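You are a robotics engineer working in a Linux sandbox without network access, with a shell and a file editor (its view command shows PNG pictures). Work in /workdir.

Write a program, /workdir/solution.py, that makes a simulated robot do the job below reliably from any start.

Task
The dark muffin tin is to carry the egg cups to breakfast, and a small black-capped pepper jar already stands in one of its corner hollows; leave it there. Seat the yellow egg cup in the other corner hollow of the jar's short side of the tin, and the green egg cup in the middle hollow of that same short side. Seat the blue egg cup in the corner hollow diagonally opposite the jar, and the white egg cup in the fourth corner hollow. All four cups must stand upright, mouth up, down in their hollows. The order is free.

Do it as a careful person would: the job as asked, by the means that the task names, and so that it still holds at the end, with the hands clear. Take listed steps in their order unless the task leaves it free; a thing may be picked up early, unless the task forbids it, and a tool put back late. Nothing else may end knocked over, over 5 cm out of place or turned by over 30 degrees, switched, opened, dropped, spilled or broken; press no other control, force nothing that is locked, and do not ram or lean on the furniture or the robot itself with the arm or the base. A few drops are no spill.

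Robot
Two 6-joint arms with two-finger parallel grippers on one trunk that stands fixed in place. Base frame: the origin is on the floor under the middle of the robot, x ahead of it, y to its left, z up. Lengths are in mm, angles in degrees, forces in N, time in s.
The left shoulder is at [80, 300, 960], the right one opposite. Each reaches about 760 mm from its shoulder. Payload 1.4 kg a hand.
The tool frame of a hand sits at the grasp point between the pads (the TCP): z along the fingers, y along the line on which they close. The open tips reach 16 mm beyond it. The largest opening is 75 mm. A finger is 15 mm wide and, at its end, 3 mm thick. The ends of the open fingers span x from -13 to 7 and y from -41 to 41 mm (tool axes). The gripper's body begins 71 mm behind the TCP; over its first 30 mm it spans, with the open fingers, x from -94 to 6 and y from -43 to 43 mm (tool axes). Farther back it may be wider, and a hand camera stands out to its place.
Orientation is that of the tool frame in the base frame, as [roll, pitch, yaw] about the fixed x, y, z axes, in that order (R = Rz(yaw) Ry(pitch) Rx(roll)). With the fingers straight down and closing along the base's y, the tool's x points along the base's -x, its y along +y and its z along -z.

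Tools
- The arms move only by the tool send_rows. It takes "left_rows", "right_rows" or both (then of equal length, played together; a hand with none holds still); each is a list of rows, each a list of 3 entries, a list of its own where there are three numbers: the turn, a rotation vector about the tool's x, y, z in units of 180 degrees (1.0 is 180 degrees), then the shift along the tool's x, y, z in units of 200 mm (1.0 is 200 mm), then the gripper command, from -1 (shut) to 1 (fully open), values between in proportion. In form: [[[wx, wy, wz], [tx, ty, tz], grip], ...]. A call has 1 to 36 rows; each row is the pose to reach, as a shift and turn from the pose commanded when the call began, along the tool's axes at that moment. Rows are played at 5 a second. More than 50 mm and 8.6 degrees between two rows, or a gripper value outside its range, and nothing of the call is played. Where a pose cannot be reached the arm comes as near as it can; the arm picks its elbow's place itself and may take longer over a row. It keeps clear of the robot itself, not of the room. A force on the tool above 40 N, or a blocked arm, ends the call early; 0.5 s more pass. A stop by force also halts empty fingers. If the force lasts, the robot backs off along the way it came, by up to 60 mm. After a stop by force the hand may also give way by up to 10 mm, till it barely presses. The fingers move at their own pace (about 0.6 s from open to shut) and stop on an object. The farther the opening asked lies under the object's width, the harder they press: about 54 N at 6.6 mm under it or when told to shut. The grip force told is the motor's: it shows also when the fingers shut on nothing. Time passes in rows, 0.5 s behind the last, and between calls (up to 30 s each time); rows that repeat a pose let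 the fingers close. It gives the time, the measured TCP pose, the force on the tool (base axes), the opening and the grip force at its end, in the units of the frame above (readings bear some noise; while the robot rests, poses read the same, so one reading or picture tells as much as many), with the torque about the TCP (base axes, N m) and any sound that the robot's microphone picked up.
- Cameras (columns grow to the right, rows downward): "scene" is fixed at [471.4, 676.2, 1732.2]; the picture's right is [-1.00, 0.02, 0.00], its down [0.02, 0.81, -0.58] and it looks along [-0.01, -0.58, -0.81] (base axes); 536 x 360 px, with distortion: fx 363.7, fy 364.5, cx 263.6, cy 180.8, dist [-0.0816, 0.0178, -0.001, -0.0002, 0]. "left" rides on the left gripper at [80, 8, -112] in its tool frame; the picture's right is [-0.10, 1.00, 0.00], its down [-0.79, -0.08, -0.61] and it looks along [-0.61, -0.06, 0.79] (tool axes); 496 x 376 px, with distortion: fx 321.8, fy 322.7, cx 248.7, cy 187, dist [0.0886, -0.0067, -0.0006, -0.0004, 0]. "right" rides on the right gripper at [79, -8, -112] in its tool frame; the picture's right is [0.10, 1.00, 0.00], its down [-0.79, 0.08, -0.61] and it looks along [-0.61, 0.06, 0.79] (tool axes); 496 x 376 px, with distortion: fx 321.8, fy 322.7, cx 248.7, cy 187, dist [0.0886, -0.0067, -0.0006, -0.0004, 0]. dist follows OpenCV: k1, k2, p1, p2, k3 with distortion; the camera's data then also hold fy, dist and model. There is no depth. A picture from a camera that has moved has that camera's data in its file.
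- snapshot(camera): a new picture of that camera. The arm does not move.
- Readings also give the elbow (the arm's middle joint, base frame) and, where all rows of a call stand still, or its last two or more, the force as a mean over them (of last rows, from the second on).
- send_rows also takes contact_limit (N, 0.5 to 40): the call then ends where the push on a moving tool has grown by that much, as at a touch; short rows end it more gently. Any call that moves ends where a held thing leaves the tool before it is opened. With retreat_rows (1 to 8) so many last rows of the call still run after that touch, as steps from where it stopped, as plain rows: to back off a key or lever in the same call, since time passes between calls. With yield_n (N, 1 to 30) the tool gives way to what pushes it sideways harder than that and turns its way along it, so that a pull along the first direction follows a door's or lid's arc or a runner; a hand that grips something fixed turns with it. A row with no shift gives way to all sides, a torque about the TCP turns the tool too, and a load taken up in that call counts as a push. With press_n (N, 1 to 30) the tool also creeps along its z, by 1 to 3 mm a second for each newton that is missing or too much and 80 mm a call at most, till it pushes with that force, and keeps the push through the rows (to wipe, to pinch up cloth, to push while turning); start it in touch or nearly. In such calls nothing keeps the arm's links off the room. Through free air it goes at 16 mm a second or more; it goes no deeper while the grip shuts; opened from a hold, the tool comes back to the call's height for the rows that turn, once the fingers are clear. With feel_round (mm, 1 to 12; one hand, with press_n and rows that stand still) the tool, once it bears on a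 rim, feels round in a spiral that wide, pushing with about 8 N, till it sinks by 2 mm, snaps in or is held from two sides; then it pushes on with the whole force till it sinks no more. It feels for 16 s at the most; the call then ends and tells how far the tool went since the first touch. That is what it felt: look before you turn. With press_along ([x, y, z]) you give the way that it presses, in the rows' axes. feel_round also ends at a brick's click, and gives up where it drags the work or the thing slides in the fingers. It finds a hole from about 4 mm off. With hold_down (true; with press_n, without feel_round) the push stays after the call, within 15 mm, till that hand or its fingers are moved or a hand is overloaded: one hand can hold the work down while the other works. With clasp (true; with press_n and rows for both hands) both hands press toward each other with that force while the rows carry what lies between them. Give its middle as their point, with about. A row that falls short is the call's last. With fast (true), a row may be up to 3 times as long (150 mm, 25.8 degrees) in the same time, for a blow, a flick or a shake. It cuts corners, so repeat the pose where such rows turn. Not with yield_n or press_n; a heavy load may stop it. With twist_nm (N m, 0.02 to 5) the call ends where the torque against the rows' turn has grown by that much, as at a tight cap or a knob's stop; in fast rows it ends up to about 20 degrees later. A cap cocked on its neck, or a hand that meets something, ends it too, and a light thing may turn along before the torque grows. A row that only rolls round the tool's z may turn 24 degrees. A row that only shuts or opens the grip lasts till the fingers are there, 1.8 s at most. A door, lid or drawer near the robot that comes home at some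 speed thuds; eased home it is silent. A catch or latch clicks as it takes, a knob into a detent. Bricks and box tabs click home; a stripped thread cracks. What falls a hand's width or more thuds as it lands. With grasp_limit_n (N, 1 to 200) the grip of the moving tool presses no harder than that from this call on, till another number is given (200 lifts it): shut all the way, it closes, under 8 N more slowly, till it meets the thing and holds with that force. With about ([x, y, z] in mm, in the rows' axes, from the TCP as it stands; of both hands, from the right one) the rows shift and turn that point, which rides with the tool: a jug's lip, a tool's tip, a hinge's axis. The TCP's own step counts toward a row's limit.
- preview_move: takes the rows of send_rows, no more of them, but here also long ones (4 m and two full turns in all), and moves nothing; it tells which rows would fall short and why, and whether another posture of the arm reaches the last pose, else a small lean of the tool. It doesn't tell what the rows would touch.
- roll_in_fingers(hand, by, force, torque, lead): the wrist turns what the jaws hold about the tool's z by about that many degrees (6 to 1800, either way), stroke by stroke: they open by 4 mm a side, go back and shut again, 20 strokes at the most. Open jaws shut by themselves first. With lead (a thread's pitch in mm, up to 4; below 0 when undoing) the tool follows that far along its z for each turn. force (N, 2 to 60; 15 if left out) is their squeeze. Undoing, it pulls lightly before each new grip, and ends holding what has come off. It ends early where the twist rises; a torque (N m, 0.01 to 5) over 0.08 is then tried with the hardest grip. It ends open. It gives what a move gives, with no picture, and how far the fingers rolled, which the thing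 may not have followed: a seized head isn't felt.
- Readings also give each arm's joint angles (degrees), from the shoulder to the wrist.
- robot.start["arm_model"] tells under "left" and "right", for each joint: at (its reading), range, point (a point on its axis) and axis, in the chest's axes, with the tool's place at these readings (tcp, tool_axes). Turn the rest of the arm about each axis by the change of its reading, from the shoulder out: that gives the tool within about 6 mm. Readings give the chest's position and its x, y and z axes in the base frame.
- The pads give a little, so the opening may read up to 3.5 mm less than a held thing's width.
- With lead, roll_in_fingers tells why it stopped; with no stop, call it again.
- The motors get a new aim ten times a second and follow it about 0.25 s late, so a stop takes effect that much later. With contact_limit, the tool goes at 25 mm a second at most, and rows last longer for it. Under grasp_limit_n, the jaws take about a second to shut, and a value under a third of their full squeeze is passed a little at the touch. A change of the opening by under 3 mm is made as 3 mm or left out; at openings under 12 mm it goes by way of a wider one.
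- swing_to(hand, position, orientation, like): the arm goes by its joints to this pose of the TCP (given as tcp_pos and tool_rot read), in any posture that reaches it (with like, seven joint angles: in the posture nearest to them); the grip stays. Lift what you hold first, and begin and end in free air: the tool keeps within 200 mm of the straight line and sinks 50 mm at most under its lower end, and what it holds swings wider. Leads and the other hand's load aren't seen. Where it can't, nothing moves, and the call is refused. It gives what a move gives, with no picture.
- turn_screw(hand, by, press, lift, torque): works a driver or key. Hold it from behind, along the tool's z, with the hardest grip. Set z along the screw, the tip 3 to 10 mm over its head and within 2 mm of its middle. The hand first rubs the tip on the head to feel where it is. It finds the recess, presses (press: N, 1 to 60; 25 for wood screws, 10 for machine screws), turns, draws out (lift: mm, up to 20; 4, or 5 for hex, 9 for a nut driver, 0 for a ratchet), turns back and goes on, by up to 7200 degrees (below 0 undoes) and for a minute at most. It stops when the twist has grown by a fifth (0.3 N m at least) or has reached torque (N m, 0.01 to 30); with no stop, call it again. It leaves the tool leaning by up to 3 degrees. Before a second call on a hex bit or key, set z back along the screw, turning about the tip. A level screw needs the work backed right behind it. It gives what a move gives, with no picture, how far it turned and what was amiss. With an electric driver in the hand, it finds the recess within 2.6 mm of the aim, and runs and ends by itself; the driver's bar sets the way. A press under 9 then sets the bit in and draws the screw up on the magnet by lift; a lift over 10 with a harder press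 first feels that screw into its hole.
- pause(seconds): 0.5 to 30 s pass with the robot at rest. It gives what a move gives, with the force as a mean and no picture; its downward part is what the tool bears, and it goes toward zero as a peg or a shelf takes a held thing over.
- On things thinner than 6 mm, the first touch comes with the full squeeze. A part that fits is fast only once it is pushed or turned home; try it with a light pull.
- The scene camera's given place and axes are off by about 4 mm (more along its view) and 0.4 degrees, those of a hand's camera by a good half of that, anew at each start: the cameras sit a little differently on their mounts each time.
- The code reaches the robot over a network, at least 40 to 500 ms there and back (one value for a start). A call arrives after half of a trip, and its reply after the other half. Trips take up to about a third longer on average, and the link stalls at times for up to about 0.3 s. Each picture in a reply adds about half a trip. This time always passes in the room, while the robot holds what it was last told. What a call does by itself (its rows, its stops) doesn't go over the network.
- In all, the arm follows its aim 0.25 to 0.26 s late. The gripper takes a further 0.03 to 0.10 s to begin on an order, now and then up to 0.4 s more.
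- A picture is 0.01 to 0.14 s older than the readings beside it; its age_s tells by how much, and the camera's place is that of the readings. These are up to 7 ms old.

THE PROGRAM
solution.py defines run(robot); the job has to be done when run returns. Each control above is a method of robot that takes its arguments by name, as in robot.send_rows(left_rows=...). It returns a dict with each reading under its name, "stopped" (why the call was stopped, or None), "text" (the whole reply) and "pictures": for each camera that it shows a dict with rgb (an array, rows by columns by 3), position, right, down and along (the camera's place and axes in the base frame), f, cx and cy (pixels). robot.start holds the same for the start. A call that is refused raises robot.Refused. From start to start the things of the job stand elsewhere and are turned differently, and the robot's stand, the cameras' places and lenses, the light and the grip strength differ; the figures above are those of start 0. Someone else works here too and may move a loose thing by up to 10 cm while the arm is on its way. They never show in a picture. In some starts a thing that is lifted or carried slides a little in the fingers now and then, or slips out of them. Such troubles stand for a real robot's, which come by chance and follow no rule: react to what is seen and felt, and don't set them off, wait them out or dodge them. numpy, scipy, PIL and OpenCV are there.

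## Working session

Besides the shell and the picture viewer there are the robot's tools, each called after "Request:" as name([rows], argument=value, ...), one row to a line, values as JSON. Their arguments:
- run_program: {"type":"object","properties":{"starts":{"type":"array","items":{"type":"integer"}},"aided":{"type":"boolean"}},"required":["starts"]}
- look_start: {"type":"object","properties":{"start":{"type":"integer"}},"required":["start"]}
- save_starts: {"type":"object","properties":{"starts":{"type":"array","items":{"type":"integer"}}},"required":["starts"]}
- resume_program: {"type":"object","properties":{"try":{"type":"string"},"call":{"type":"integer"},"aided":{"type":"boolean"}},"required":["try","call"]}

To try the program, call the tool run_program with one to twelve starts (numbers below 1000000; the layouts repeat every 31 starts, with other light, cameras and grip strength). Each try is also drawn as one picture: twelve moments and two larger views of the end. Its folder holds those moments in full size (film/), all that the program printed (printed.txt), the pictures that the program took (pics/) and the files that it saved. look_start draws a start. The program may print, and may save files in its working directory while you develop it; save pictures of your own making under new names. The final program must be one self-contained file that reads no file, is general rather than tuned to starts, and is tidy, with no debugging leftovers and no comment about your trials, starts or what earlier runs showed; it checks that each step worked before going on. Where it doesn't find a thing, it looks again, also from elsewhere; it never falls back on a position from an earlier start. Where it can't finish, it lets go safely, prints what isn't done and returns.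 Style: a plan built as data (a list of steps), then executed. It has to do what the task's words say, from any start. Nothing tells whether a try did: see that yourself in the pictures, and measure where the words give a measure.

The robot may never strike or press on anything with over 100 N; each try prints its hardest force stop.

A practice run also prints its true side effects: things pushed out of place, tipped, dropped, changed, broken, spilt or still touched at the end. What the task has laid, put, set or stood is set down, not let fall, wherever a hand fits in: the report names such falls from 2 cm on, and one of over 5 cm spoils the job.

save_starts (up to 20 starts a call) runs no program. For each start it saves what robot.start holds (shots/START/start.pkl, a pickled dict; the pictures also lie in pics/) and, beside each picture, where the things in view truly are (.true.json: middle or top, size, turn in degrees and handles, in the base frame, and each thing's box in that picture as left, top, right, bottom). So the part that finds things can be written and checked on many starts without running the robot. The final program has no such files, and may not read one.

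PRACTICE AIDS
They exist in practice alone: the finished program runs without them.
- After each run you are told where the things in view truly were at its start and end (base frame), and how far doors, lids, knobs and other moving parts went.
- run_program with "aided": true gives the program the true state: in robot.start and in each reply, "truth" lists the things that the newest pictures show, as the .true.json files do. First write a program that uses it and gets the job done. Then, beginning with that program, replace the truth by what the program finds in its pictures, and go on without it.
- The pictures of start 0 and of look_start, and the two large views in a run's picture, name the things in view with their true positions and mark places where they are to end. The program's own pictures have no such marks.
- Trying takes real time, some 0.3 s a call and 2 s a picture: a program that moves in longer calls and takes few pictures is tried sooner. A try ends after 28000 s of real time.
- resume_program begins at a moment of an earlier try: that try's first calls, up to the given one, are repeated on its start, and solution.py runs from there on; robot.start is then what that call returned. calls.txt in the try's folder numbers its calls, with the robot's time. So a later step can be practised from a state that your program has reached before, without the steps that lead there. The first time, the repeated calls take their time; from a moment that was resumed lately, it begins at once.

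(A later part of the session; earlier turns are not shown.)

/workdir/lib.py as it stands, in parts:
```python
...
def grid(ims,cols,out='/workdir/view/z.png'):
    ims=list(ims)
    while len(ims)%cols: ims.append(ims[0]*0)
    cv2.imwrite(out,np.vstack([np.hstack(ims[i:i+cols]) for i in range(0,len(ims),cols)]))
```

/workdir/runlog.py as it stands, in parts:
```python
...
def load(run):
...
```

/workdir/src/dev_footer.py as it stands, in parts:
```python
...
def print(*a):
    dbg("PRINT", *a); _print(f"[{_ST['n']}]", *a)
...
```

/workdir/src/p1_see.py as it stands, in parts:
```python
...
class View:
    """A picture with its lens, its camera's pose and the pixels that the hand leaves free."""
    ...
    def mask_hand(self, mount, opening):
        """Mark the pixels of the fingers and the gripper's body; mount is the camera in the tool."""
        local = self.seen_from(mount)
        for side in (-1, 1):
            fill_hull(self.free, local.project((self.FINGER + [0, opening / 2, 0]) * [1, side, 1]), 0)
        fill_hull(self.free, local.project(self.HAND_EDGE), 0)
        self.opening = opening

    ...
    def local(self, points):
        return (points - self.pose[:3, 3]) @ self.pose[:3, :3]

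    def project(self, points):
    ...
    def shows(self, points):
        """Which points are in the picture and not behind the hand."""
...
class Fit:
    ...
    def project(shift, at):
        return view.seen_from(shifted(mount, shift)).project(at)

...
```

```bash
cd /workdir && sed -n 1,200p runs/008_start0/debug.txt | cut -c1-200 | head -150; cat lib.py runlog.py pic.py
```

```text
[1 t4] play l 13 tool [ 268.7  397.1 1040.4] p 18.5 lag [2.9 1.9 4.9] w 74.9 F [0.1, -1.1, -1.4] 0.0 miss [ 0.1 -0.   0.4]
[2 t7] play r 13 tool [ 269.2 -397.2 1041.3] p 18.4 lag [ 2.4 -2.   4. ] w 74.9 F [1.3, 0.4, -0.4] 0.1 miss [0.6 0.1 1.3]
[3 t7] match scene sup 0.81 n 720 x2 0 tin [562.3 170.4 -89.8] err [ 0.2  0.4  1.2 -0.2  0.   0. ]
[4 t11] play l 11 tool [ 493.3  294.3 1038.3] p 17.7 lag [ 1.7 -2.5 -1.8] w 74.9 F [-6.4, 2.3, -4.4] 0.0 miss [-1.5  1.2 -1.7]
[5 t11] match left sup 0.86 n 453 x2 2 tin [562.2 174.4 -89.7] err [-0.8 -3.6 -1.7 -0.3 -0.3  1.9]
[5 t11]   sight yellow True [520.5 420.6 916.9] lean 0 score 0.90 true [520.0, 430.0, 917.0] tilt 0 err [ 0.5 -9.4 -0.1] 
[5 t11]   sight green True [694.9 386.2 916.7] lean 0 score 0.99 true [693.0, 395.0, 917.0] tilt 0 err [ 1.9 -8.8 -0.3] 
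[5 t11]   sight white True [506.6 -64.7 916.7] lean 0 score 0.88 true [503.0, -50.0, 917.0] tilt 0 err [  3.6 -14.7  -0.3] 
[5 t11]   sight blue True [634.3 -56.8 916.7] lean 0 score 0.99 true [630.0, -43.0, 917.0] tilt 0 err [  4.3 -13.8  -0.3] 
[6 t17] play l 8 tool [ 374.7  382.7 1037.3] p 17.4 lag [0.3 0.4 2.1] w 74.9 F [4.4, -0.3, 1.8] 0.0 miss [-0.7  0.2 -2.7]
[7 t17] match left sup 0.98 n 215 x2 3 tin [559.4 175.3 -90.1] err [ 2.1 -3.2 -2.7  0.2 -0.3  2.5]
[7 t17]   sight yellow True [522.  426.2 915.9] lean 0 score 0.78 true [520.0, 430.0, 917.0] tilt 0 err [ 2.  -3.8 -1.1] 
[7 t17] GRIP left cost 1.1 pitch 21.0 open 62.0 joints [15.3 36.5 52.2 70.2 -0.1 -0.3]
[8 t20] play l 2 tool [ 371.6  382.5 1037.3] p 17.4 lag [0.4 0.2 2.2] w 61.9 F [1.9, 0.1, 0.8] 0.0
[9 t22] play l 7 tool [499.8 419.7 989.1] p 21.1 lag [ 0.8  2.1 -2.4] w 61.9 F [-6.8, -1.9, -2.7] 0.1 miss [ 1.1 -0.3  0.4]
[10 t22] match left sup 0.90 n 92 x2 1 tin [559.3 175.8 -90. ] err [ 3.  -3.7 -2.9  0.4 -0.2  2.4]
[10 t22]   sight yellow True [469.5 460.7 918.8] lean 0 score 0.74 true [471.0, 465.0, 917.0] tilt 0 err [-1.5 -4.3  1.8] 
[10 t22] PRINT seat the yellow cup: the yellow cup is not as it was
[11 t26] play l 8 tool [ 329.2  404.6 1039.3] p 17.7 lag [-4.1 -0.2  0.6] w 61.9 F [4.3, 0.9, 1.1] 0.0 miss [-0.7 -1.2 -0.7]
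[12 t26] match left sup 0.97 n 208 x2 1 tin [559.7 176.1 -89.9] err [ 3.3 -3.  -2.2  0.3 -0.4  2.2]
[12 t26]   sight yellow True [472.4 461.5 916.2] lean 0 score 0.77 true [471.0, 465.0, 917.0] tilt 0 err [ 1.4 -3.5 -0.8] 
[12 t26] GRIP left cost 1.0 pitch 18.0 open 62.0 joints [21.5 30.5 61.2 70.4 -0.5 -1.4]
[13 t30] play l 7 tool [451.8 454.5 991.4] p 18.1 lag [ 1.9 -1.2 -2.9] w 61.9 F [-5.6, -1.2, -3.1] 0.2 miss [-0.5  0.3  1.2]
[14 t30] match left sup 0.77 n 44 x2 1 tin [559.6 175.8 -90. ] err [ 2.7 -2.2 -1.8  0.1 -0.5  2. ]
[14 t30]   sight yellow True [471.9 460.8 917.1] lean 0 score 0.83 true [471.0, 465.0, 917.0] tilt 0 err [ 0.9 -4.2  0.1] 
[15 t33] play l 5 tool [460.7 458.2 958.4] p 17.9 lag [ 1.2 -2.6 -6.8] w 61.9 F [-0.9, 0.5, 1.2] 0.1 miss [-0.5  1.4 -1.3]
[16 t33]   sight yellow True [472.6 460.6 916.5] lean 0 score 0.89 true [471.0, 465.0, 917.0] tilt 0 err [ 1.6 -4.4 -0.5] 
[17 t35] play l 4 tool [468.8 458.6 937.1] p 18.1 lag [-0.  -1.2 -6.4] w 61.9 F [-0.2, 0.9, 1.5] 0.1 miss [ 0.5 -0.5 -1. ]
[18 t35]   sight yellow True [472.2 461.1 916.5] lean 0 score 0.93 true [471.0, 465.0, 917.0] tilt 0 err [ 1.2 -3.9 -0.5] 
[19 t38] play l 2 tool [469.2 458.6 934.6] p 18.2 lag [-0.4 -1.2 -3.9] w 42.8 F [0.6, 0.4, 2.3] 21.7
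[20 t40] play l 5 tool [468.5 458.2 977.8] p 17.9 lag [ 1.7 -0.3 -0.3] w 42.8 F [-5.8, -2.9, -2.8] 21.5 miss [-0.7 -0.4 -0.4]
[21 t40]   held score 0.83 rim [-4.5 -0.2 -1.7] axis 16.9 -0.3 lean 1 foot off seat [ -3.9 164.2  38.9] true [471.0, 464.0, 960.0] tilt 0 err [ 1.5 -4.3 -0.1]
[21 t40] SET True cost 1.7 lean 0 [476.6 295.8 921. ] joints [-0.4 25.4 68.4 69.3 -0.2  0.4]
[22 t45] play l 14 tool [472.6 296.6 978.3] p 17.2 lag [ 3.2 -1.5 -0.8] w 42.8 F [-6.8, 1.5, -2.8] 21.7 miss [-0.2  0.5  0.3]
[23 t45] match left sup 0.92 n 303 x2 1 tin [559.5 176.3 -90. ] err [ 1.4 -1.9 -2.3 -0.2 -0.4  2.3]
[23 t45]   held score 0.96 rim [-4.2 -0.3 -2. ] axis 16.8 -0.3 lean 1 foot off seat [ 1.   0.8 40.6] true [477.0, 301.0, 962.0] tilt 1 err [ 0.4 -4.1 -0.4]
[24 t48] play l 6 tool [472.9 297.4 953.8] p 16.6 lag [ 0.8  0.4 -2.3] w 42.8 F [2.4, -0.7, 1.2] 21.4 miss [-0.2  0.8 -0.1]
[25 t48] match left sup 0.91 n 255 x2 9 tin [559.4 176.7 -90. ] err [ 1.9 -3.4 -2.3 -0.1 -0.3  2.5]
[25 t48]   held score 0.98 rim [-4.4 -0.3 -1.9] axis 16.4 -0.3 lean 0 foot off seat [ 0.  -0.8 14.8] true [476.0, 299.0, 936.0] tilt 1 err [ 0.4 -3.  -0.2]
[26 t50] play l 5 tool [472.7 296.5 939.1] p 16.5 lag [ 0.3  1.5 -8.9] w 42.8 F [3.2, -0.2, 4.7] 21.5 miss [-0.1 -0.5  1.1]
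[27 t50] match left sup 0.91 n 169 x2 1 tin [559.3 176.8 -90. ] err [ 1.9 -3.7 -2.7 -0.1 -0.4  2.6]
[27 t50]   held score 0.98 rim [-4.5 -0.3 -1.8] axis 16.2 -0.1 lean 0 foot off seat [ 0.4 -1.1  0.3] true [476.0, 299.0, 922.0] tilt 1 err [ 0.8 -3.1 -0.7]
[28 t52] play l 2 tool [472.4 296.9 939.4] p 16.5 lag [ 0.5  0.8 -8.9] w 51.1 F [0.0, -0.3, 3.9] 0.0
[29 t54] play l 6 tool [458.1 297.2 991.8] p 16.7 lag [0.5 0.7 7.7] w 51.8 F [0.6, -0.9, -1.9] 0.0 miss [ 1.3  0.1 -0.3]
[30 t54] match left sup 0.90 n 396 x2 1 tin [559.3 176.8 -90. ] err [ 1.9 -3.2 -2.2 -0.2 -0.3  2.5]
[30 t54]   sight yellow True [473.8 296.1 923. ] lean 0 score 0.92 true [476.0, 299.0, 921.0] tilt 0 err [-2.2 -2.9  2. ] seated
[31 t58] play l 7 tool [ 546.4  365.9 1041.3] p 30.0 lag [ 0.9  2.4 -3.2] w 51.8 F [-9.9, -2.1, -5.9] 0.0 miss [ 0.1 -0.1  1.3]
[32 t59] play l 2 tool [ 547.3  366.2 1041.8] p 30.1 lag [-0.   2.1 -3.7] w 61.9 F [-7.6, -0.4, -3.7] 0.1
[33 t59] match left sup 1.00 n 133 x2 1 tin [559.7 177.2 -90. ] err [ 1.7 -2.9 -2.6  0.1 -0.3  2.4]
[33 t59]   sight green True [695.6 392.8 915.2] lean 0 score 0.90 true [693.0, 395.0, 917.0] tilt 0 err [ 2.6 -2.2 -1.8] 
[33 t59] GRIP left cost 4.1 pitch 54.0 open 62.0 joints [ 9.  48.9 46.2 31.  -3.2 -2.4]
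[34 t62] play l 7 tool [645.9 389.7 964.2] p 53.5 lag [ 0.8  1.1 -7.4] w 61.9 F [-6.1, -1.5, 0.5] 0.0 miss [-1.5  1.2 -2.3]
[35 t62]   sight green True [695.2 392.8 916.2] lean 0 score 0.92 true [693.0, 395.0, 917.0] tilt 0 err [ 2.2 -2.2 -0.8] 
[36 t65] play l 4 tool [673.8 391.2 949.6] p 54.5 lag [ 1.4 -2.1 -4.3] w 61.9 F [-5.8, -0.1, -1.0] 0.0 miss [0.3 0.5 1.6]
[37 t65]   sight green True [695.5 389.9 916.7] lean 0 score 0.91 true [693.0, 395.0, 917.0] tilt 0 err [ 2.5 -5.1 -0.3] 
[38 t67] play l 4 tool [693.1 391.  939.1] p 54.8 lag [ 0.9 -3.2 -6.1] w 61.9 F [-6.8, -0.7, -0.5] 0.0 miss [1.6 1.5 3.5]
[39 t69] play l 3 tool [690.7 390.1 933.1] p 53.9 lag [-0.3 -3.8 -7.7] w 61.9 F [0.8, 0.6, 1.0] 0.1 miss [-0.8  0.6 -2.6]
[40 t69]   sight green True [694.8 389.6 917. ] lean 0 score 0.95 true [693.0, 395.0, 917.0] tilt 0 err [ 1.8 -5.4  0. ] 
[41 t71] play l 3 tool [690.7 387.8 932.7] p 53.9 lag [ 0.2 -2.2  5.5] w 61.9 F [5.6, 1.2, -0.1] 0.1 miss [-0.1 -1.3 -3.3]
[42 t72] play l 3 tool [690.3 390.8 935. ] p 53.8 lag [ 1.8  0.6 12.2] w 61.9 F [-1.2, -0.5, -2.1] 0.1 miss [-0.5  1.7 -1. ]
[43 t74] play l 2 tool [691.  390.9 937.7] p 54.0 lag [1.1 0.5 9.5] w 43.2 F [2.9, 0.4, -0.3] 21.6
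[44 t76] play l 5 tool [686.6 389.7 972.2] p 53.3 lag [ 1.7  1.5 18.2] w 43.2 F [-8.5, -2.4, -5.0] 22.0 miss [-1.1 -0.7 -8.5]
[45 t78] play l 3 tool [687.  390.4 982.4] p 53.7 lag [ 1.7  2.1 14. ] w 43.2 F [-0.3, 0.1, -2.3] 21.5 miss [-0.7 -0.   1.6]
[46 t78]   held score 0.96 rim [-2.8 -0.   2.7] axis 52.5 0.1 lean 1 foot off seat [132.6  94.5  41.3] true [689.0, 394.0, 962.0] tilt 0 err [ 2.9 -2.5  0.3]
[46 t78] SET True cost 0.8 lean 0 [559.8 297.2 921. ] joints [-0.5 16.8 94.1 16.6  0.6  0.4]
[47 t82] play l 13 tool [555.9 297.6 976.9] p 51.9 lag [-0.1 -2.1  5.9] w 43.2 F [6.1, 0.8, 1.2] 21.4 miss [-0.1  0.5 -3.5]
[48 t82] match left sup 1.00 n 175 x2 1 tin [560.1 176.9 -90.1] err [ 1.  -1.2 -3.6 -0.2 -0.2  2.4]
[48 t82]   held score 0.98 rim [-2.6 -0.1  2.3] axis 53.0 0.2 lean 1 foot off seat [-1.9  2.7 36.2] true [557.0, 302.0, 957.0] tilt 2 err [ 1.9 -2.4  0.2]
[49 t85] play l 6 tool [555.1 297.4 951.3] p 52.1 lag [ 1.6 -2.2 -2.9] w 43.2 F [-0.9, 1.5, 1.3] 21.2 miss [-1.9  0.3 -5. ]
[50 t85] match left sup 1.00 n 130 x2 1 tin [560.1 176.9 -90.1] err [ 0.5 -1.  -3.6 -0.1 -0.2  2.4]
[50 t85]   held score 0.72 rim [-2.8 -0.1  2.6] axis 53.2 -0.1 lean 1 foot off seat [-1.2  1.1 10.7] true [557.0, 301.0, 931.0] tilt 2 err [ 2.5 -3.2  0.7]
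[51 t88] play l 4 tool [559.3 295.5 941.4] p 53.9 lag [-2.3 -1.7 -7.7] w 43.2 F [4.5, 1.4, 3.7] 21.1 miss [ 2.8 -1.5  1.1]
[52 t88] match left sup 1.00 n 59 x2 0 tin [560.1 176.9 -90.1] err [ 0.1 -1.1 -3.5 -0.1 -0.2  2.4]
[52 t88]   held score 0.00 rim [-2.8 -0.1  2.6] axis 53.2 -0.1 lean 1 foot off seat [ 4.6 -1.2  0.4] true [562.0, 299.0, 921.0] tilt 0 err [ 2.6 -3.3  0.4]
[53 t90] play l 2 tool [560.1 296.2 941.7] p 53.9 lag [-2.7 -2.5 -7.8] w 51.5 F [0.1, 0.5, 2.7] 0.1
[54 t92] play l 6 tool [513.5 294.5 972.5] p 53.5 lag [-3.  -1.6  1.1] w 52.2 F [-0.1, 1.6, -1.6] 0.1 miss [-2.2 -1.4 -1.6]
[55 t92] match left sup 0.98 n 300 x2 1 tin [560.3 176.9 -90.1] err [ 0.6 -0.8 -3.6 -0.3 -0.3  2.4]
[55 t92]   sight green True [568.  295.4 920.8] lean 1 score 0.73 true [562.0, 298.0, 921.0] tilt 0 err [ 6.  -2.6 -0.2] seated
[56 t97] play l 13 tool [ 390.1   30.  1040.9] p 18.2 lag [-0.6 -2.2 -2. ] w 52.2 F [-4.5, 4.8, -4.2] 0.0 miss [-0.3 -0.2  0.9]
[57 t98] play l 2 tool [ 390.1   30.  1041. ] p 18.2 lag [-0.6 -2.2 -2.1] w 61.9 F [-3.7, 3.5, -3.2] 0.1
[58 t98] match left sup 0.95 n 235 x2 2 tin [561.4 177.8 -90.2] err [-0.6  0.1 -1.  -0.6  0.1  2.6]
[58 t98]   sight white True [503.1 -52.1 918.6] lean 0 score 0.95 true [503.0, -50.0, 917.0] tilt 0 err [ 0.1 -2.1  1.6] 
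[58 t98] GRIP left cost 3.4 pitch 51.2 open 62.0 joints [-38.1  31.4  72.9  24.5  -1.5  -1.1]
[59 t102] play l 9 tool [467.8 -22.4 972.3] p 51.5 lag [ 0.8  1.3 -0.6] w 61.9 F [4.8, -4.6, 1.4] 0.2 miss [ 0.6 -0.6  0.1]
[60 t102] match left sup 0.90 n 69 x2 3 tin [561.  179.3 -90.1] err [ 1.4 -0.  -0.3 -0.4 -0.2  2.6]
[60 t102]   sight white True [505.8 -51.7 918.9] lean 0 score 0.60 true [503.0, -50.0, 917.0] tilt 0 err [ 2.8 -1.7  1.9] 
[61 t106] play l 5 tool [491.8 -38.2 953.5] p 51.6 lag [ 3.3 -0.8 -1.5] w 61.9 F [-5.6, 4.3, -0.6] 0.1 miss [ 2.2 -0.2  1.6]
[62 t106] match left sup 0.92 n 48 x2 0 tin [561.  179.3 -90. ] err [ 1.4 -0.2 -0.4 -0.4 -0.2  2.7]
[62 t106]   sight white False
[62 t106] PRINT seat the white cup: the white cup is out of sight
[63 t110] play l 6 tool [459.7 -10.5 987.2] p 51.4 lag [-2.1  3.6  1.9] w 61.9 F [2.7, -4.2, 0.8] 0.1 miss [-0.3  0.  -0.7]
[64 t112] play l 9 tool [ 388.5   41.3 1041.5] p 17.9 lag [-0.6 -1.5 -2.8] w 61.9 F [-1.8, 1.6, -1.3] 0.1 miss [0.5 0.1 1.5]
[65 t112] match left sup 0.92 n 234 x2 1 tin [560.7 179.8 -90.1] err [ 0.7  0.8  0.1 -0.8 -0.1  2.6]
[65 t112]   sight white True [502.4 -49.3 918.3] lean 0 score 0.93 true [503.0, -50.0, 917.0] tilt 0 err [-0.6  0.7  1.3] 
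[65 t112] GRIP left cost 3.4 pitch 51.2 open 62.0 joints [-37.8  31.   73.7  24.1  -1.8  -1.2]
[66 t116] play l 9 tool [467.1 -18.5 975.5] p 51.2 lag [ 0.1  0.8 -9.8] w 61.9 F [-0.5, -1.4, 1.8] 0.1 miss [0.6 0.5 3.6]
[67 t116] match left sup 0.87 n 71 x2 1 tin [560.7 180.1 -90. ] err [ 1.1  0.5  0.4 -0.7 -0.3  2.7]
[67 t116]   sight white True [506.8 -51.1 918. ] lean 0 score 0.67 true [503.0, -50.0, 917.0] tilt 0 err [ 3.8 -1.1  1. ] 
[68 t120] play l 5 tool [491.6 -40.2 954.2] p 52.0 lag [ 2.2 -1.2 -2.2] w 61.9 F [-4.8, 3.7, -0.1] 0.0 miss [ 1.  -2.8  3.2]
[69 t120]   sight white False
[69 t120] PRINT seat the white cup: the white cup is out of sight
[70 t124] play l 6 tool [459.3 -11.6 984.2] p 51.7 lag [-2.9  3.4  3.5] w 61.9 F [2.7, -3.4, 0.4] 0.0 miss [-0.2  0.8 -4. ]
[71 t126] play l 9 tool [ 389.   42. 1040.] p 18.1 lag [-0.8 -1.4 -1.5] w 61.9 F [-7.7, 6.8, -6.0] 0.1 miss [ 0.2  0.4 -0. ]
[72 t126] match left sup 0.91 n 232 x2 1 tin [560.6 180.2 -90.1] err [ 0.7  0.9  0.4 -1.  -0.1  2.5]
[72 t126]   sight white True [502.9 -49.1 917.7] lean 0 score 0.93 true [503.0, -50.0, 917.0] tilt 0 err [-0.1  0.9  0.7] 
[72 t126] GRIP left cost 3.4 pitch 51.2 open 62.0 joints [-37.8  31.   73.7  24.1  -1.7  -1.4]
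[73 t130] play l 9 tool [465.9 -17.9 971.1] p 51.3 lag [ 1.2  0.6 -7.7] w 61.9 F [0.2, 0.7, 2.4] 0.2 miss [-1.   1.  -0.2]
[74 t130] match left sup 0.92 n 74 x2 1 tin [560.3 180.6 -90. ] err [ 1.8  0.6  0.9 -0.8 -0.2  2.7]
[74 t130]   sight white False
[74 t130] PRINT seat the white cup: the white cup is out of sight
[75 t134] play l 6 tool [ 434.5    9.2 1005.5] p 51.5 lag [-2.9  3.6  1.6] w 61.9 F [3.1, -3.5, -0.2] 0.2 miss [ 0.6 -0.3  1.9]
[76 t137] play l 9 tool [ 385.7   43.9 1040.6] p 18.2 lag [-1.  -1.3 -1.8] w 61.9 F [-4.6, 4.0, -4.6] 0.1 miss [0.6 0.2 0.6]
[77 t137] match left sup 0.89 n 233 x2 1 tin [560.2 180.7 -90. ] err [ 1.6  0.9  0.7 -1.  -0.2  2.5]
[77 t137]   sight white True [502.6 -48.3 917.8] lean 0 score 0.94 true [503.0, -50.0, 917.0] tilt 0 err [-0.4  1.7  0.8] 
[77 t137] GRIP left cost 3.4 pitch 51.3 open 62.0 joints [-37.8  30.8  74.1  23.8  -1.7  -1.4]
[78 t141] play l 9 tool [466.4 -18.6 969.5] p 50.9 lag [ 0.5  2.1 -5.9] w 61.9 F [3.4, -2.5, 3.0] 0.0 miss [-0.2 -0.6 -1.9]
[79 t141] match left sup 0.93 n 74 x2 0 tin [560.2 180.7 -90. ] err [ 1.6  0.9  0.7 -0.9 -0.2  2.8]
[79 t141]   sight white True [507.7 -51.6 917.2] lean 0 score 0.56 true [503.0, -50.0, 917.0] tilt 0 err [ 4.7 -1.6  0.2] 
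[80 t145] play l 5 tool [492.6 -38.8 951.7] p 51.7 lag [ 1.2 -2.9 -1.7] w 61.9 F [2.0, -1.4, 0.6] 0.1 miss [ 1.3 -0.9  1.6]
[81 t145] match left sup 0.91 n 43 x2 2 tin [560.2 180.4 -90. ] err [ 2.1  1.6 -0.1 -0.7 -0.2  2.8]
[81 t145]   sight white False
[81 t145] PRINT seat the white cup: the white cup is out of sight
[82 t149] play l 6 tool [460.3  -9.  984.4] p 51.5 lag [-2.9  2.6  2.7] w 61.9 F [3.3, -4.3, 0.4] 0.0 miss [-0.3  1.5 -1.7]
[83 t152] play l 9 tool [ 389.8   41.4 1039.6] p 17.9 lag [-0.8 -1.3 -1.7] w 61.9 F [-7.6, 6.5, -6.3] 0.0 miss [ 0.1  0.4 -0.4]
[84 t152] match left sup 0.88 n 229 x2 1 tin [560.1 180.5 -90.1] err [ 1.7  1.2  0.  -0.8 -0.1  2.6]
[84 t152]   sight white True [502.7 -49.4 917.5] lean 0 score 0.94 true [503.0, -50.0, 917.0] tilt 0 err [-0.3  0.6  0.5] 
[84 t152] GRIP left cost 3.4 pitch 51.5 open 62.0 joints [-37.9  30.9  74.2  23.4  -1.7  -1.3]
[85 t155] play l 9 tool [466.8 -18.2 973.3] p 51.6 lag [-0.1  0.9 -7.5] w 61.9 F [0.5, -1.1, 3.0] 0.0 miss [0.3 0.8 2.5]
[86 t155] match left sup 0.90 n 72 x2 1 tin [560.1 180.6 -90.1] err [ 1.7  0.8  0.2 -0.8 -0.2  2.8]
[86 t155]   sight white True [506.9 -51.1 917.3] lean 1 score 0.61 true [503.0, -50.0, 917.0] tilt 0 err [ 3.9 -1.1  0.3] 
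[87 t159] play l 5 tool [489.5 -37.4 949.7] p 51.5 lag [ 3.4 -3.2  0.3] w 61.9 F [-4.5, 2.9, -1.0] 0.0 miss [-0.9 -0.1 -0.4]
[88 t159] match left sup 0.92 n 48 x2 1 tin [560.1 180.4 -90.1] err [ 2.1  1.4 -0.1 -0.6 -0.3  2.8]
[88 t159]   sight white False
[88 t159] PRINT seat the white cup: the white cup is out of sight
[89 t163] play l 6 tool [458.2  -8.4 983. ] p 51.7 lag [-2.9  3.   2.5] w 61.9 F [4.1, -3.4, 0.4] 0.1 miss [ 0.3  0.7 -0.8]
[90 t168] play l 18 tool [ 267.6  397.5 1039.5] p 17.5 lag [0.4 0.8 0.7] w 61.9 F [-2.9, -2.5, -4.3] 0.1 miss [-0.9  0.4 -0.5]
[91 t172] play r 15 tool [ 495.6 -117.1 1040. ] p 26.9 lag [ 0.5  3.2 -3.4] w 74.9 F [-1.0, -1.1, 0.2] 0.1 miss [-0.6 -1.8  0. ]
[92 t172] match right sup 0.72 n 285 x2 1 tin [560.2 180.4 -90. ] err [ 1.   0.7  0.2  0.3 -0.1  3. ]
[92 t172]   sight blue True [631.9 -39.7 915.8] lean 0 score 0.99 true [630.0, -43.0, 917.0] tilt 0 err [ 1.9  3.3 -1.2] 
[92 t172] GRIP right cost 3.2 pitch 51.0 open 62.0 joints [24.4 47.2 47.1 34.7  0.4  0.4]
[93 t174] play r 2 tool [ 495.5 -116.1 1039.1] p 26.7 lag [-0.4  2.6 -3.1] w 61.9 F [-3.8, -3.4, -3.2] 0.1
[94 t177] play r 7 tool [589.9 -60.7 965.6] p 50.7 lag [-1.5  3.7 -7. ] w 61.9 F [6.4, 2.5, 1.9] 0.1 miss [ 0.4 -1.2 -4. ]
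[95 t177] match right sup 0.93 n 192 x2 0 tin [560.1 180.4 -90. ] err [ 1.5  0.7 -0.2  0.4  0.   2.9]
[95 t177]   sight blue True [632.5 -40.  916.7] lean 0 score 0.97 true [630.0, -43.0, 917.0] tilt 0 err [ 2.5  3.  -0.3] 
[96 t179] play r 4 tool [614.1 -49.1 951.8] p 51.1 lag [ 0.4  0.7 -4.7] w 61.9 F [-2.5, -2.4, -0.9] 0.1 miss [ 0.8 -0.1  2.1]
[97 t179] match right sup 0.93 n 135 x2 1 tin [560.3 180.4 -90.1] err [ 1.9  1.2 -0.7  0.4  0.   2.9]
[97 t179]   sight blue True [632.4 -41.2 917. ] lean 0 score 0.96 true [630.0, -43.0, 917.0] tilt 0 err [2.4 1.8 0. ] 
[98 t182] play r 4 tool [630.4 -43.3 937.3] p 51.5 lag [ 0.2  0.  -4.4] w 61.9 F [-7.2, -3.6, -0.4] 0.0 miss [ 1.8 -0.3  1.1]
[99 t182] match right sup 0.94 n 108 x2 0 tin [560.3 180.3 -90.1] err [ 2.1  1.4 -0.8  0.3 -0.   2.8]
[99 t182]   sight blue True [633.8 -41.3 916.5] lean 0 score 0.96 true [630.0, -43.0, 917.0] tilt 0 err [ 3.8  1.7 -0.5] 
import glob,pickle,json,time
for _f in ('p0_head','p1_see','p2_world','p3_arm','p4_room','p5_plan','p6_job'):
    try: _s=open(f'/workdir/src/{_f}.py').read()
    except FileNotFoundError: continue
    exec(compile(_s,f'/workdir/src/{_f}.py','exec'))
np.set_printoptions(precision=2,suppress=True,linewidth=200)
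def start(s): return pickle.load(open(f'/workdir/shots/{s}/start.pkl','rb'))
def truth(s): return json.load(open(f'/workdir/shots/{s}/pics/000_scene.true.json'))['things']
def read_tool(d,side): return pose(d[side+'_tcp_pos'],Rotation.from_euler('xyz',d[side+'_tool_rot'],degrees=True).as_matrix())
def big(v,k): return cv2.resize(np.clip(v.rgb[...,::-1],0,255).astype(np.uint8),None,fx=k,fy=k,interpolation=cv2.INTER_CUBIC)
def dots(im,uv,k,col=(0,0,255)):
    for u in np.reshape(uv,(-1,2)):
        if np.all(np.abs(u)<2000): cv2.circle(im,(int((u[0]+.5)*k*16-8),int((u[1]+.5)*k*16-8)),14,col,-1,cv2.LINE_AA,4)
def grid(ims,cols,out='/workdir/view/z.png'):
    ims=list(ims)
    while len(ims)%cols: ims.append(ims[0]*0)
    cv2.imwrite(out,np.vstack([np.hstack(ims[i:i+cols]) for i in range(0,len(ims),cols)]))
import glob,pickle,cv2,os
def load(run):
    d=glob.glob(f'/workdir/runs/{run}*')[0]
    st,L=pickle.load(open(d+'/log.pkl','rb'))
    rd=lambda f: cv2.imread(f)[...,::-1].copy()
    for c,p in st['pictures'].items():
        f=f'{d}/pics/000_{c}.png'
        if os.path.exists(f): p['rgb']=rd(f)
    fs=sorted((f for f in glob.glob(d+'/pics/*.png') if not os.path.basename(f).startswith('000')),key=lambda f:int(os.path.basename(f).split('_')[0]))
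    ps=[(c,p) for _,_,o in L for c,p in o['pictures'].items()]
    fs=fs[len(fs)-len(ps):]
    for (c,p),f in zip(ps,fs):
        assert c in os.path.basename(f),(c,f); p['rgb']=rd(f)
    return st,L
# pic.py RUN first last cols scale : pictures of my log by my call numbers
import sys,glob,pickle,cv2,numpy as np
run,a,b=sys.argv[1],int(sys.argv[2]),int(sys.argv[3]); cols=int(sys.argv[4]) if len(sys.argv)>4 else 4; sc=float(sys.argv[5]) if len(sys.argv)>5 else .8
import runlog; st,L=runlog.load(run)
ims=[]
for n,(name,kw,out) in enumerate(L,1):
    if a<=n<=b:
        for cam,p in out.get('pictures',{}).items():
            im=np.asarray(p['rgb'])[...,::-1].astype(np.uint8)
            if cam!='scene': im=im[::-1,::-1]
            im=cv2.resize(np.ascontiguousarray(im),(int(496*sc),int(376*sc)),interpolation=cv2.INTER_AREA if sc<1 else cv2.INTER_CUBIC)
            cv2.putText(im,f'{n} {cam}',(5,20),0,.6,(0,255,255),2); ims.append(im)
cols=min(cols,len(ims))
while len(ims)%cols: ims.append(ims[0]*0)
cv2.imwrite('/workdir/view/s.png',np.vstack([np.hstack(ims[i:i+cols]) for i in range(0,len(ims),cols)]))
```

```bash
cd /workdir && python3 pic.py 008_start0 48 69 3 0.9
```

```text
(no output)
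```

View /workdir/view/s.png

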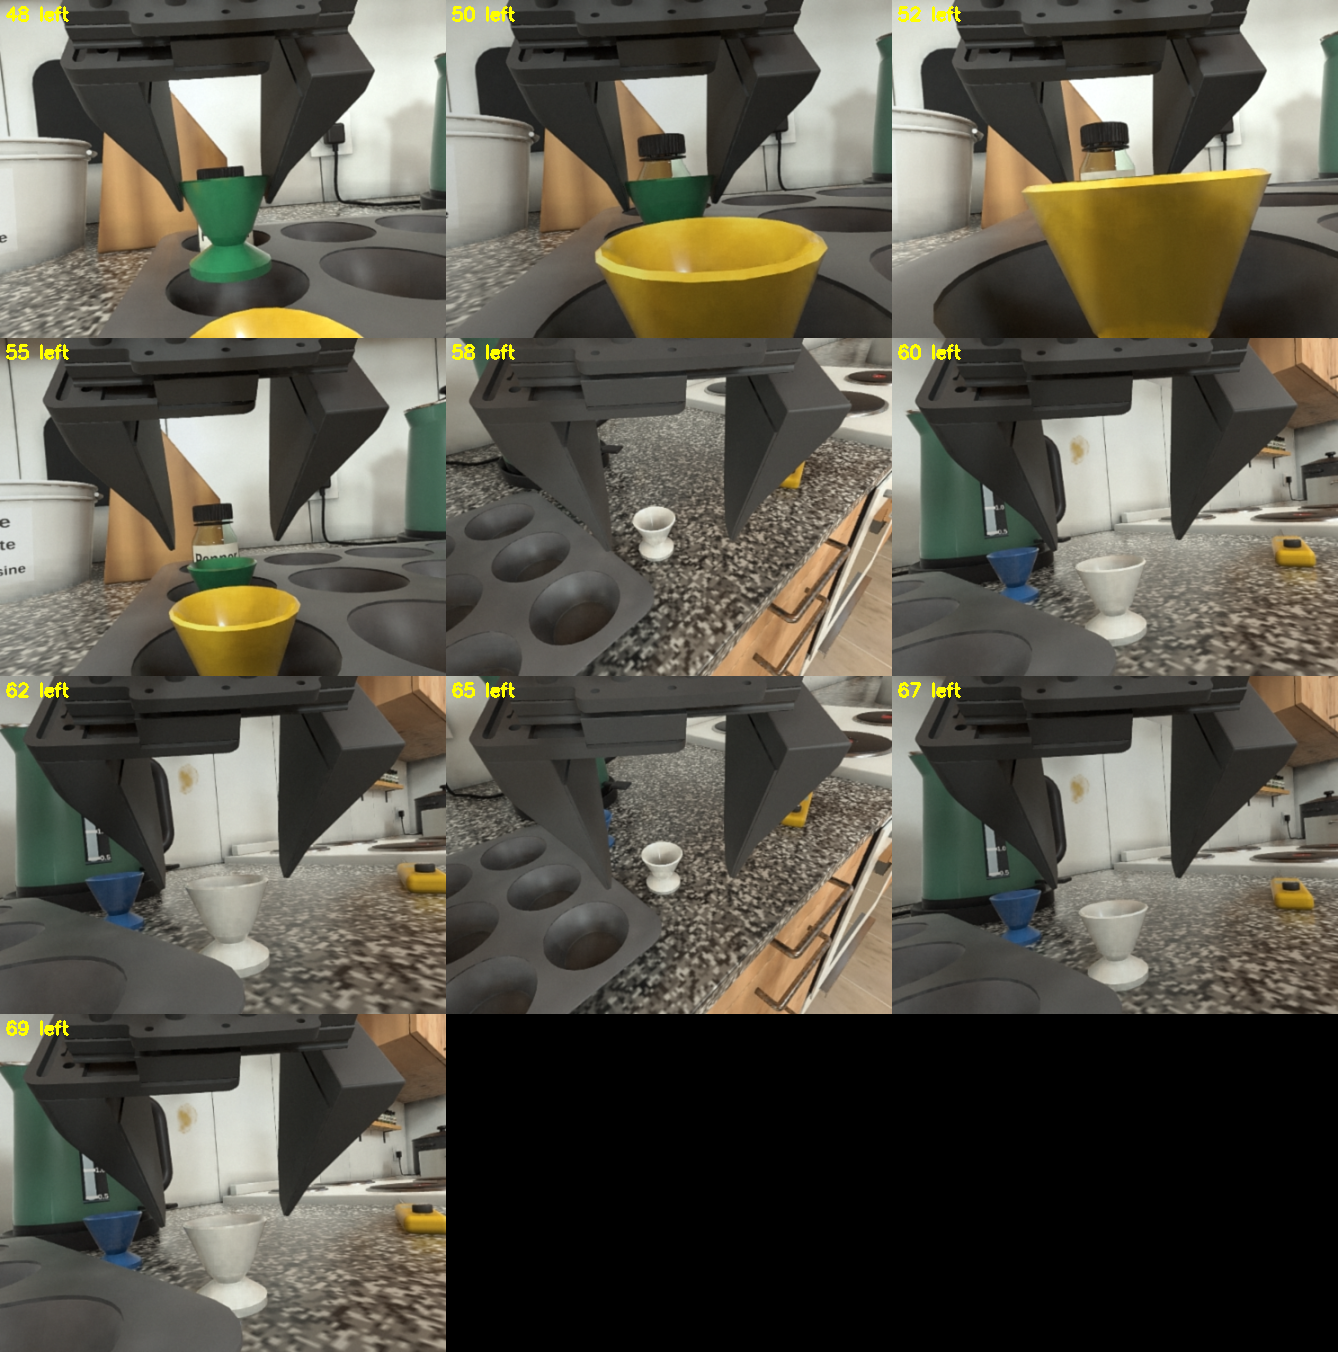

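```bash
cd /workdir && cat > ds.py <<'EOF'
# data set of logged views with truth
from lib import *
import runlog
COL=['white','green','yellow','blue']
def things(o):
    t=o.get('truth'); return t['things'] if isinstance(t,dict) else t
def views(run):
    st,L=runlog.load(run)
    for n,(name,kw,o) in enumerate(L,1):
        if 'view' not in o: continue
        d=o['view']; cam=kw['camera']; v=View(o['pictures'][cam])
        if cam!='scene': v.mask_hand(d['mount'],d['opening'])
        v.pose=d['pose']; v.tool=d['tool']
        yield n,cam,v,d,things(o)
if __name__=='__main__':
    for n,cam,v,d,t in views('008_start0'):
        if n in (58,62): print(n,[x for x in t if 'cup' in x['name'] or x['name']=='muffin tin'])
EOF
python3 ds.py
```

```text
58 [{'name': 'egg cup', 'centre': [503.0, -50.0, 917.0], 'size': [46.0, 40.0, 44.0], 'yaw': -158.0, 'tilt': 0, 'foot_top_z': [895.0, 939.0]}, {'name': 'muffin tin', 'top': [643.0, 59.0, 899.0], 'size': [31.0, 31.0], 'yaw': -90.0}, {'name': 'egg cup', 'centre': [562.0, 298.0, 921.0], 'size': [46.0, 40.0, 44.0], 'yaw': -16.0, 'tilt': 0, 'foot_top_z': [899.0, 943.0]}, {'name': 'muffin tin', 'top': [560.0, 299.0, 899.0], 'size': [31.0, 31.0], 'yaw': -90.0}, {'name': 'egg cup', 'centre': [476.0, 299.0, 921.0], 'size': [46.0, 40.0, 44.0], 'yaw': -105.0, 'tilt': 0, 'foot_top_z': [899.0, 943.0]}, {'name': 'muffin tin', 'top': [477.0, 299.0, 899.0], 'size': [31.0, 31.0], 'yaw': -90.0}, {'name': 'egg cup', 'centre': [630.0, -43.0, 917.0], 'size': [46.0, 40.0, 44.0], 'yaw': -53.0, 'tilt': 0, 'foot_top_z': [895.0, 939.0]}, {'name': 'muffin tin', 'top': [477.0, 59.0, 899.0], 'size': [31.0, 31.0], 'yaw': -90.0}, {'name': 'muffin tin', 'centre': [560.0, 179.0, 911.0], 'size': [350.0, 265.0, 33.0], 'yaw': -90.0, 'tilt': 0, 'foot_top_z': [895.0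, 928.0]}]
62 [{'name': 'egg cup', 'centre': [503.0, -50.0, 917.0], 'size': [46.0, 40.0, 44.0], 'yaw': -158.0, 'tilt': 0, 'foot_top_z': [895.0, 939.0]}, {'name': 'muffin tin', 'top': [643.0, 59.0, 899.0], 'size': [31.0, 31.0], 'yaw': -90.0}, {'name': 'egg cup', 'centre': [562.0, 298.0, 921.0], 'size': [46.0, 40.0, 44.0], 'yaw': -16.0, 'tilt': 0, 'foot_top_z': [899.0, 943.0]}, {'name': 'muffin tin', 'top': [560.0, 299.0, 899.0], 'size': [31.0, 31.0], 'yaw': -90.0}, {'name': 'egg cup', 'centre': [476.0, 299.0, 921.0], 'size': [46.0, 40.0, 44.0], 'yaw': -105.0, 'tilt': 0, 'foot_top_z': [899.0, 943.0]}, {'name': 'muffin tin', 'top': [477.0, 299.0, 899.0], 'size': [31.0, 31.0], 'yaw': -90.0}, {'name': 'egg cup', 'centre': [630.0, -43.0, 917.0], 'size': [46.0, 40.0, 44.0], 'yaw': -53.0, 'tilt': 0, 'foot_top_z': [895.0, 939.0]}, {'name': 'muffin tin', 'top': [477.0, 59.0, 899.0], 'size': [31.0, 31.0], 'yaw': -90.0}, {'name': 'muffin tin', 'centre': [560.0, 179.0, 911.0], 'size': [350.0, 265.0, 33.0], 'yaw': -90.0, 'tilt': 0, 'foot_top_z': [895.0, 928.0]}]
```

```bash
cd /workdir && cat > ds.py <<'EOF'
# data set of logged views with truth
from lib import *
import runlog, os
COL=['white','green','yellow','blue']
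def things(o):
    t=o.get('truth'); return (t['things'] if isinstance(t,dict) else t) or []
def assign(last,t):
    c=[x for x in t if x['name']=='egg cup']
    best=min(itertools.combinations(range(4),len(c)),key=lambda idx:sum(norm(np.array(x['centre'])-last[i]) if last[i] is not None else 0 for i,x in zip(idx,c)))
    return {COL[i]:x for i,x in zip(best,c)}
def views(run):
    st,L=runlog.load(run)
    last=[np.array(x['centre']) for x in things(st) if x['name']=='egg cup']
    if len(last)!=4: return
    tin_true=[x for x in things(st) if x['name']=='muffin tin' and 'centre' in x][0]['centre']
    for n,(name,kw,o) in enumerate(L,1):
        if 'view' not in o: continue
        d=o['view']; cam=kw['camera']; v=View(o['pictures'][cam])
        if cam!='scene': v.mask_hand(d['mount'],d['opening'])
        v.pose=d['pose']; v.tool=d['tool']
        t=things(o); a=assign(last,t)
        for x in t:
            if x['name']=='muffin tin' and 'centre' in x: tin_true=x['centre']
        for c,x in a.items(): last[COL.index(c)]=np.array(x['centre'])
        off=np.r_[d['tin'][:2,3]-tin_true[:2],0]
        yield n,cam,v,d,{c:dict(x,at=np.array(x['centre'])+off) for c,x in a.items()}
def crop(v,p,half=50,size=160,layers=()):
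    uv=v.project(p); r=half*v.focal[0]/v.local(p)[2]
    k=size/(2*r); s=-1 if v.tool is not None else 1
    M=np.array([[s*k,0,size/2-s*k*uv[0]],[0,s*k,size/2-s*k*uv[1]]])
    out=[cv2.warpAffine(np.clip(v.rgb[...,::-1],0,255).astype(np.uint8),M,(size,size),flags=cv2.INTER_LINEAR)]
    for l in layers: out.append(cv2.cvtColor(cv2.warpAffine(np.clip(l*255,0,255).astype(np.uint8),M,(size,size)),cv2.COLOR_GRAY2BGR))
    return out,M
EOF
cat > t_w.py <<'EOF'
from ds import *
ims=[]
for run in ['008_start0','008_start4','008_start6','008_start7']:
    k=0
    for n,cam,v,d,t in views(run):
        if 'white' not in t: continue
        p=t['white']['at']; dist=v.local(p)[2]
        if not v.shows(p[None])[0] or (dist>300 and cam!='scene'): continue
        if run.endswith('0') and n>62: continue
        (im,),M=crop(v,p,55,150); cv2.putText(im,f'{run[-1]}:{n} {dist:.0f}',(2,12),0,.4,(0,255,255),1); ims.append(im)
grid(ims,10); print(len(ims))
EOF
python3 t_w.py
```

```text
39
```

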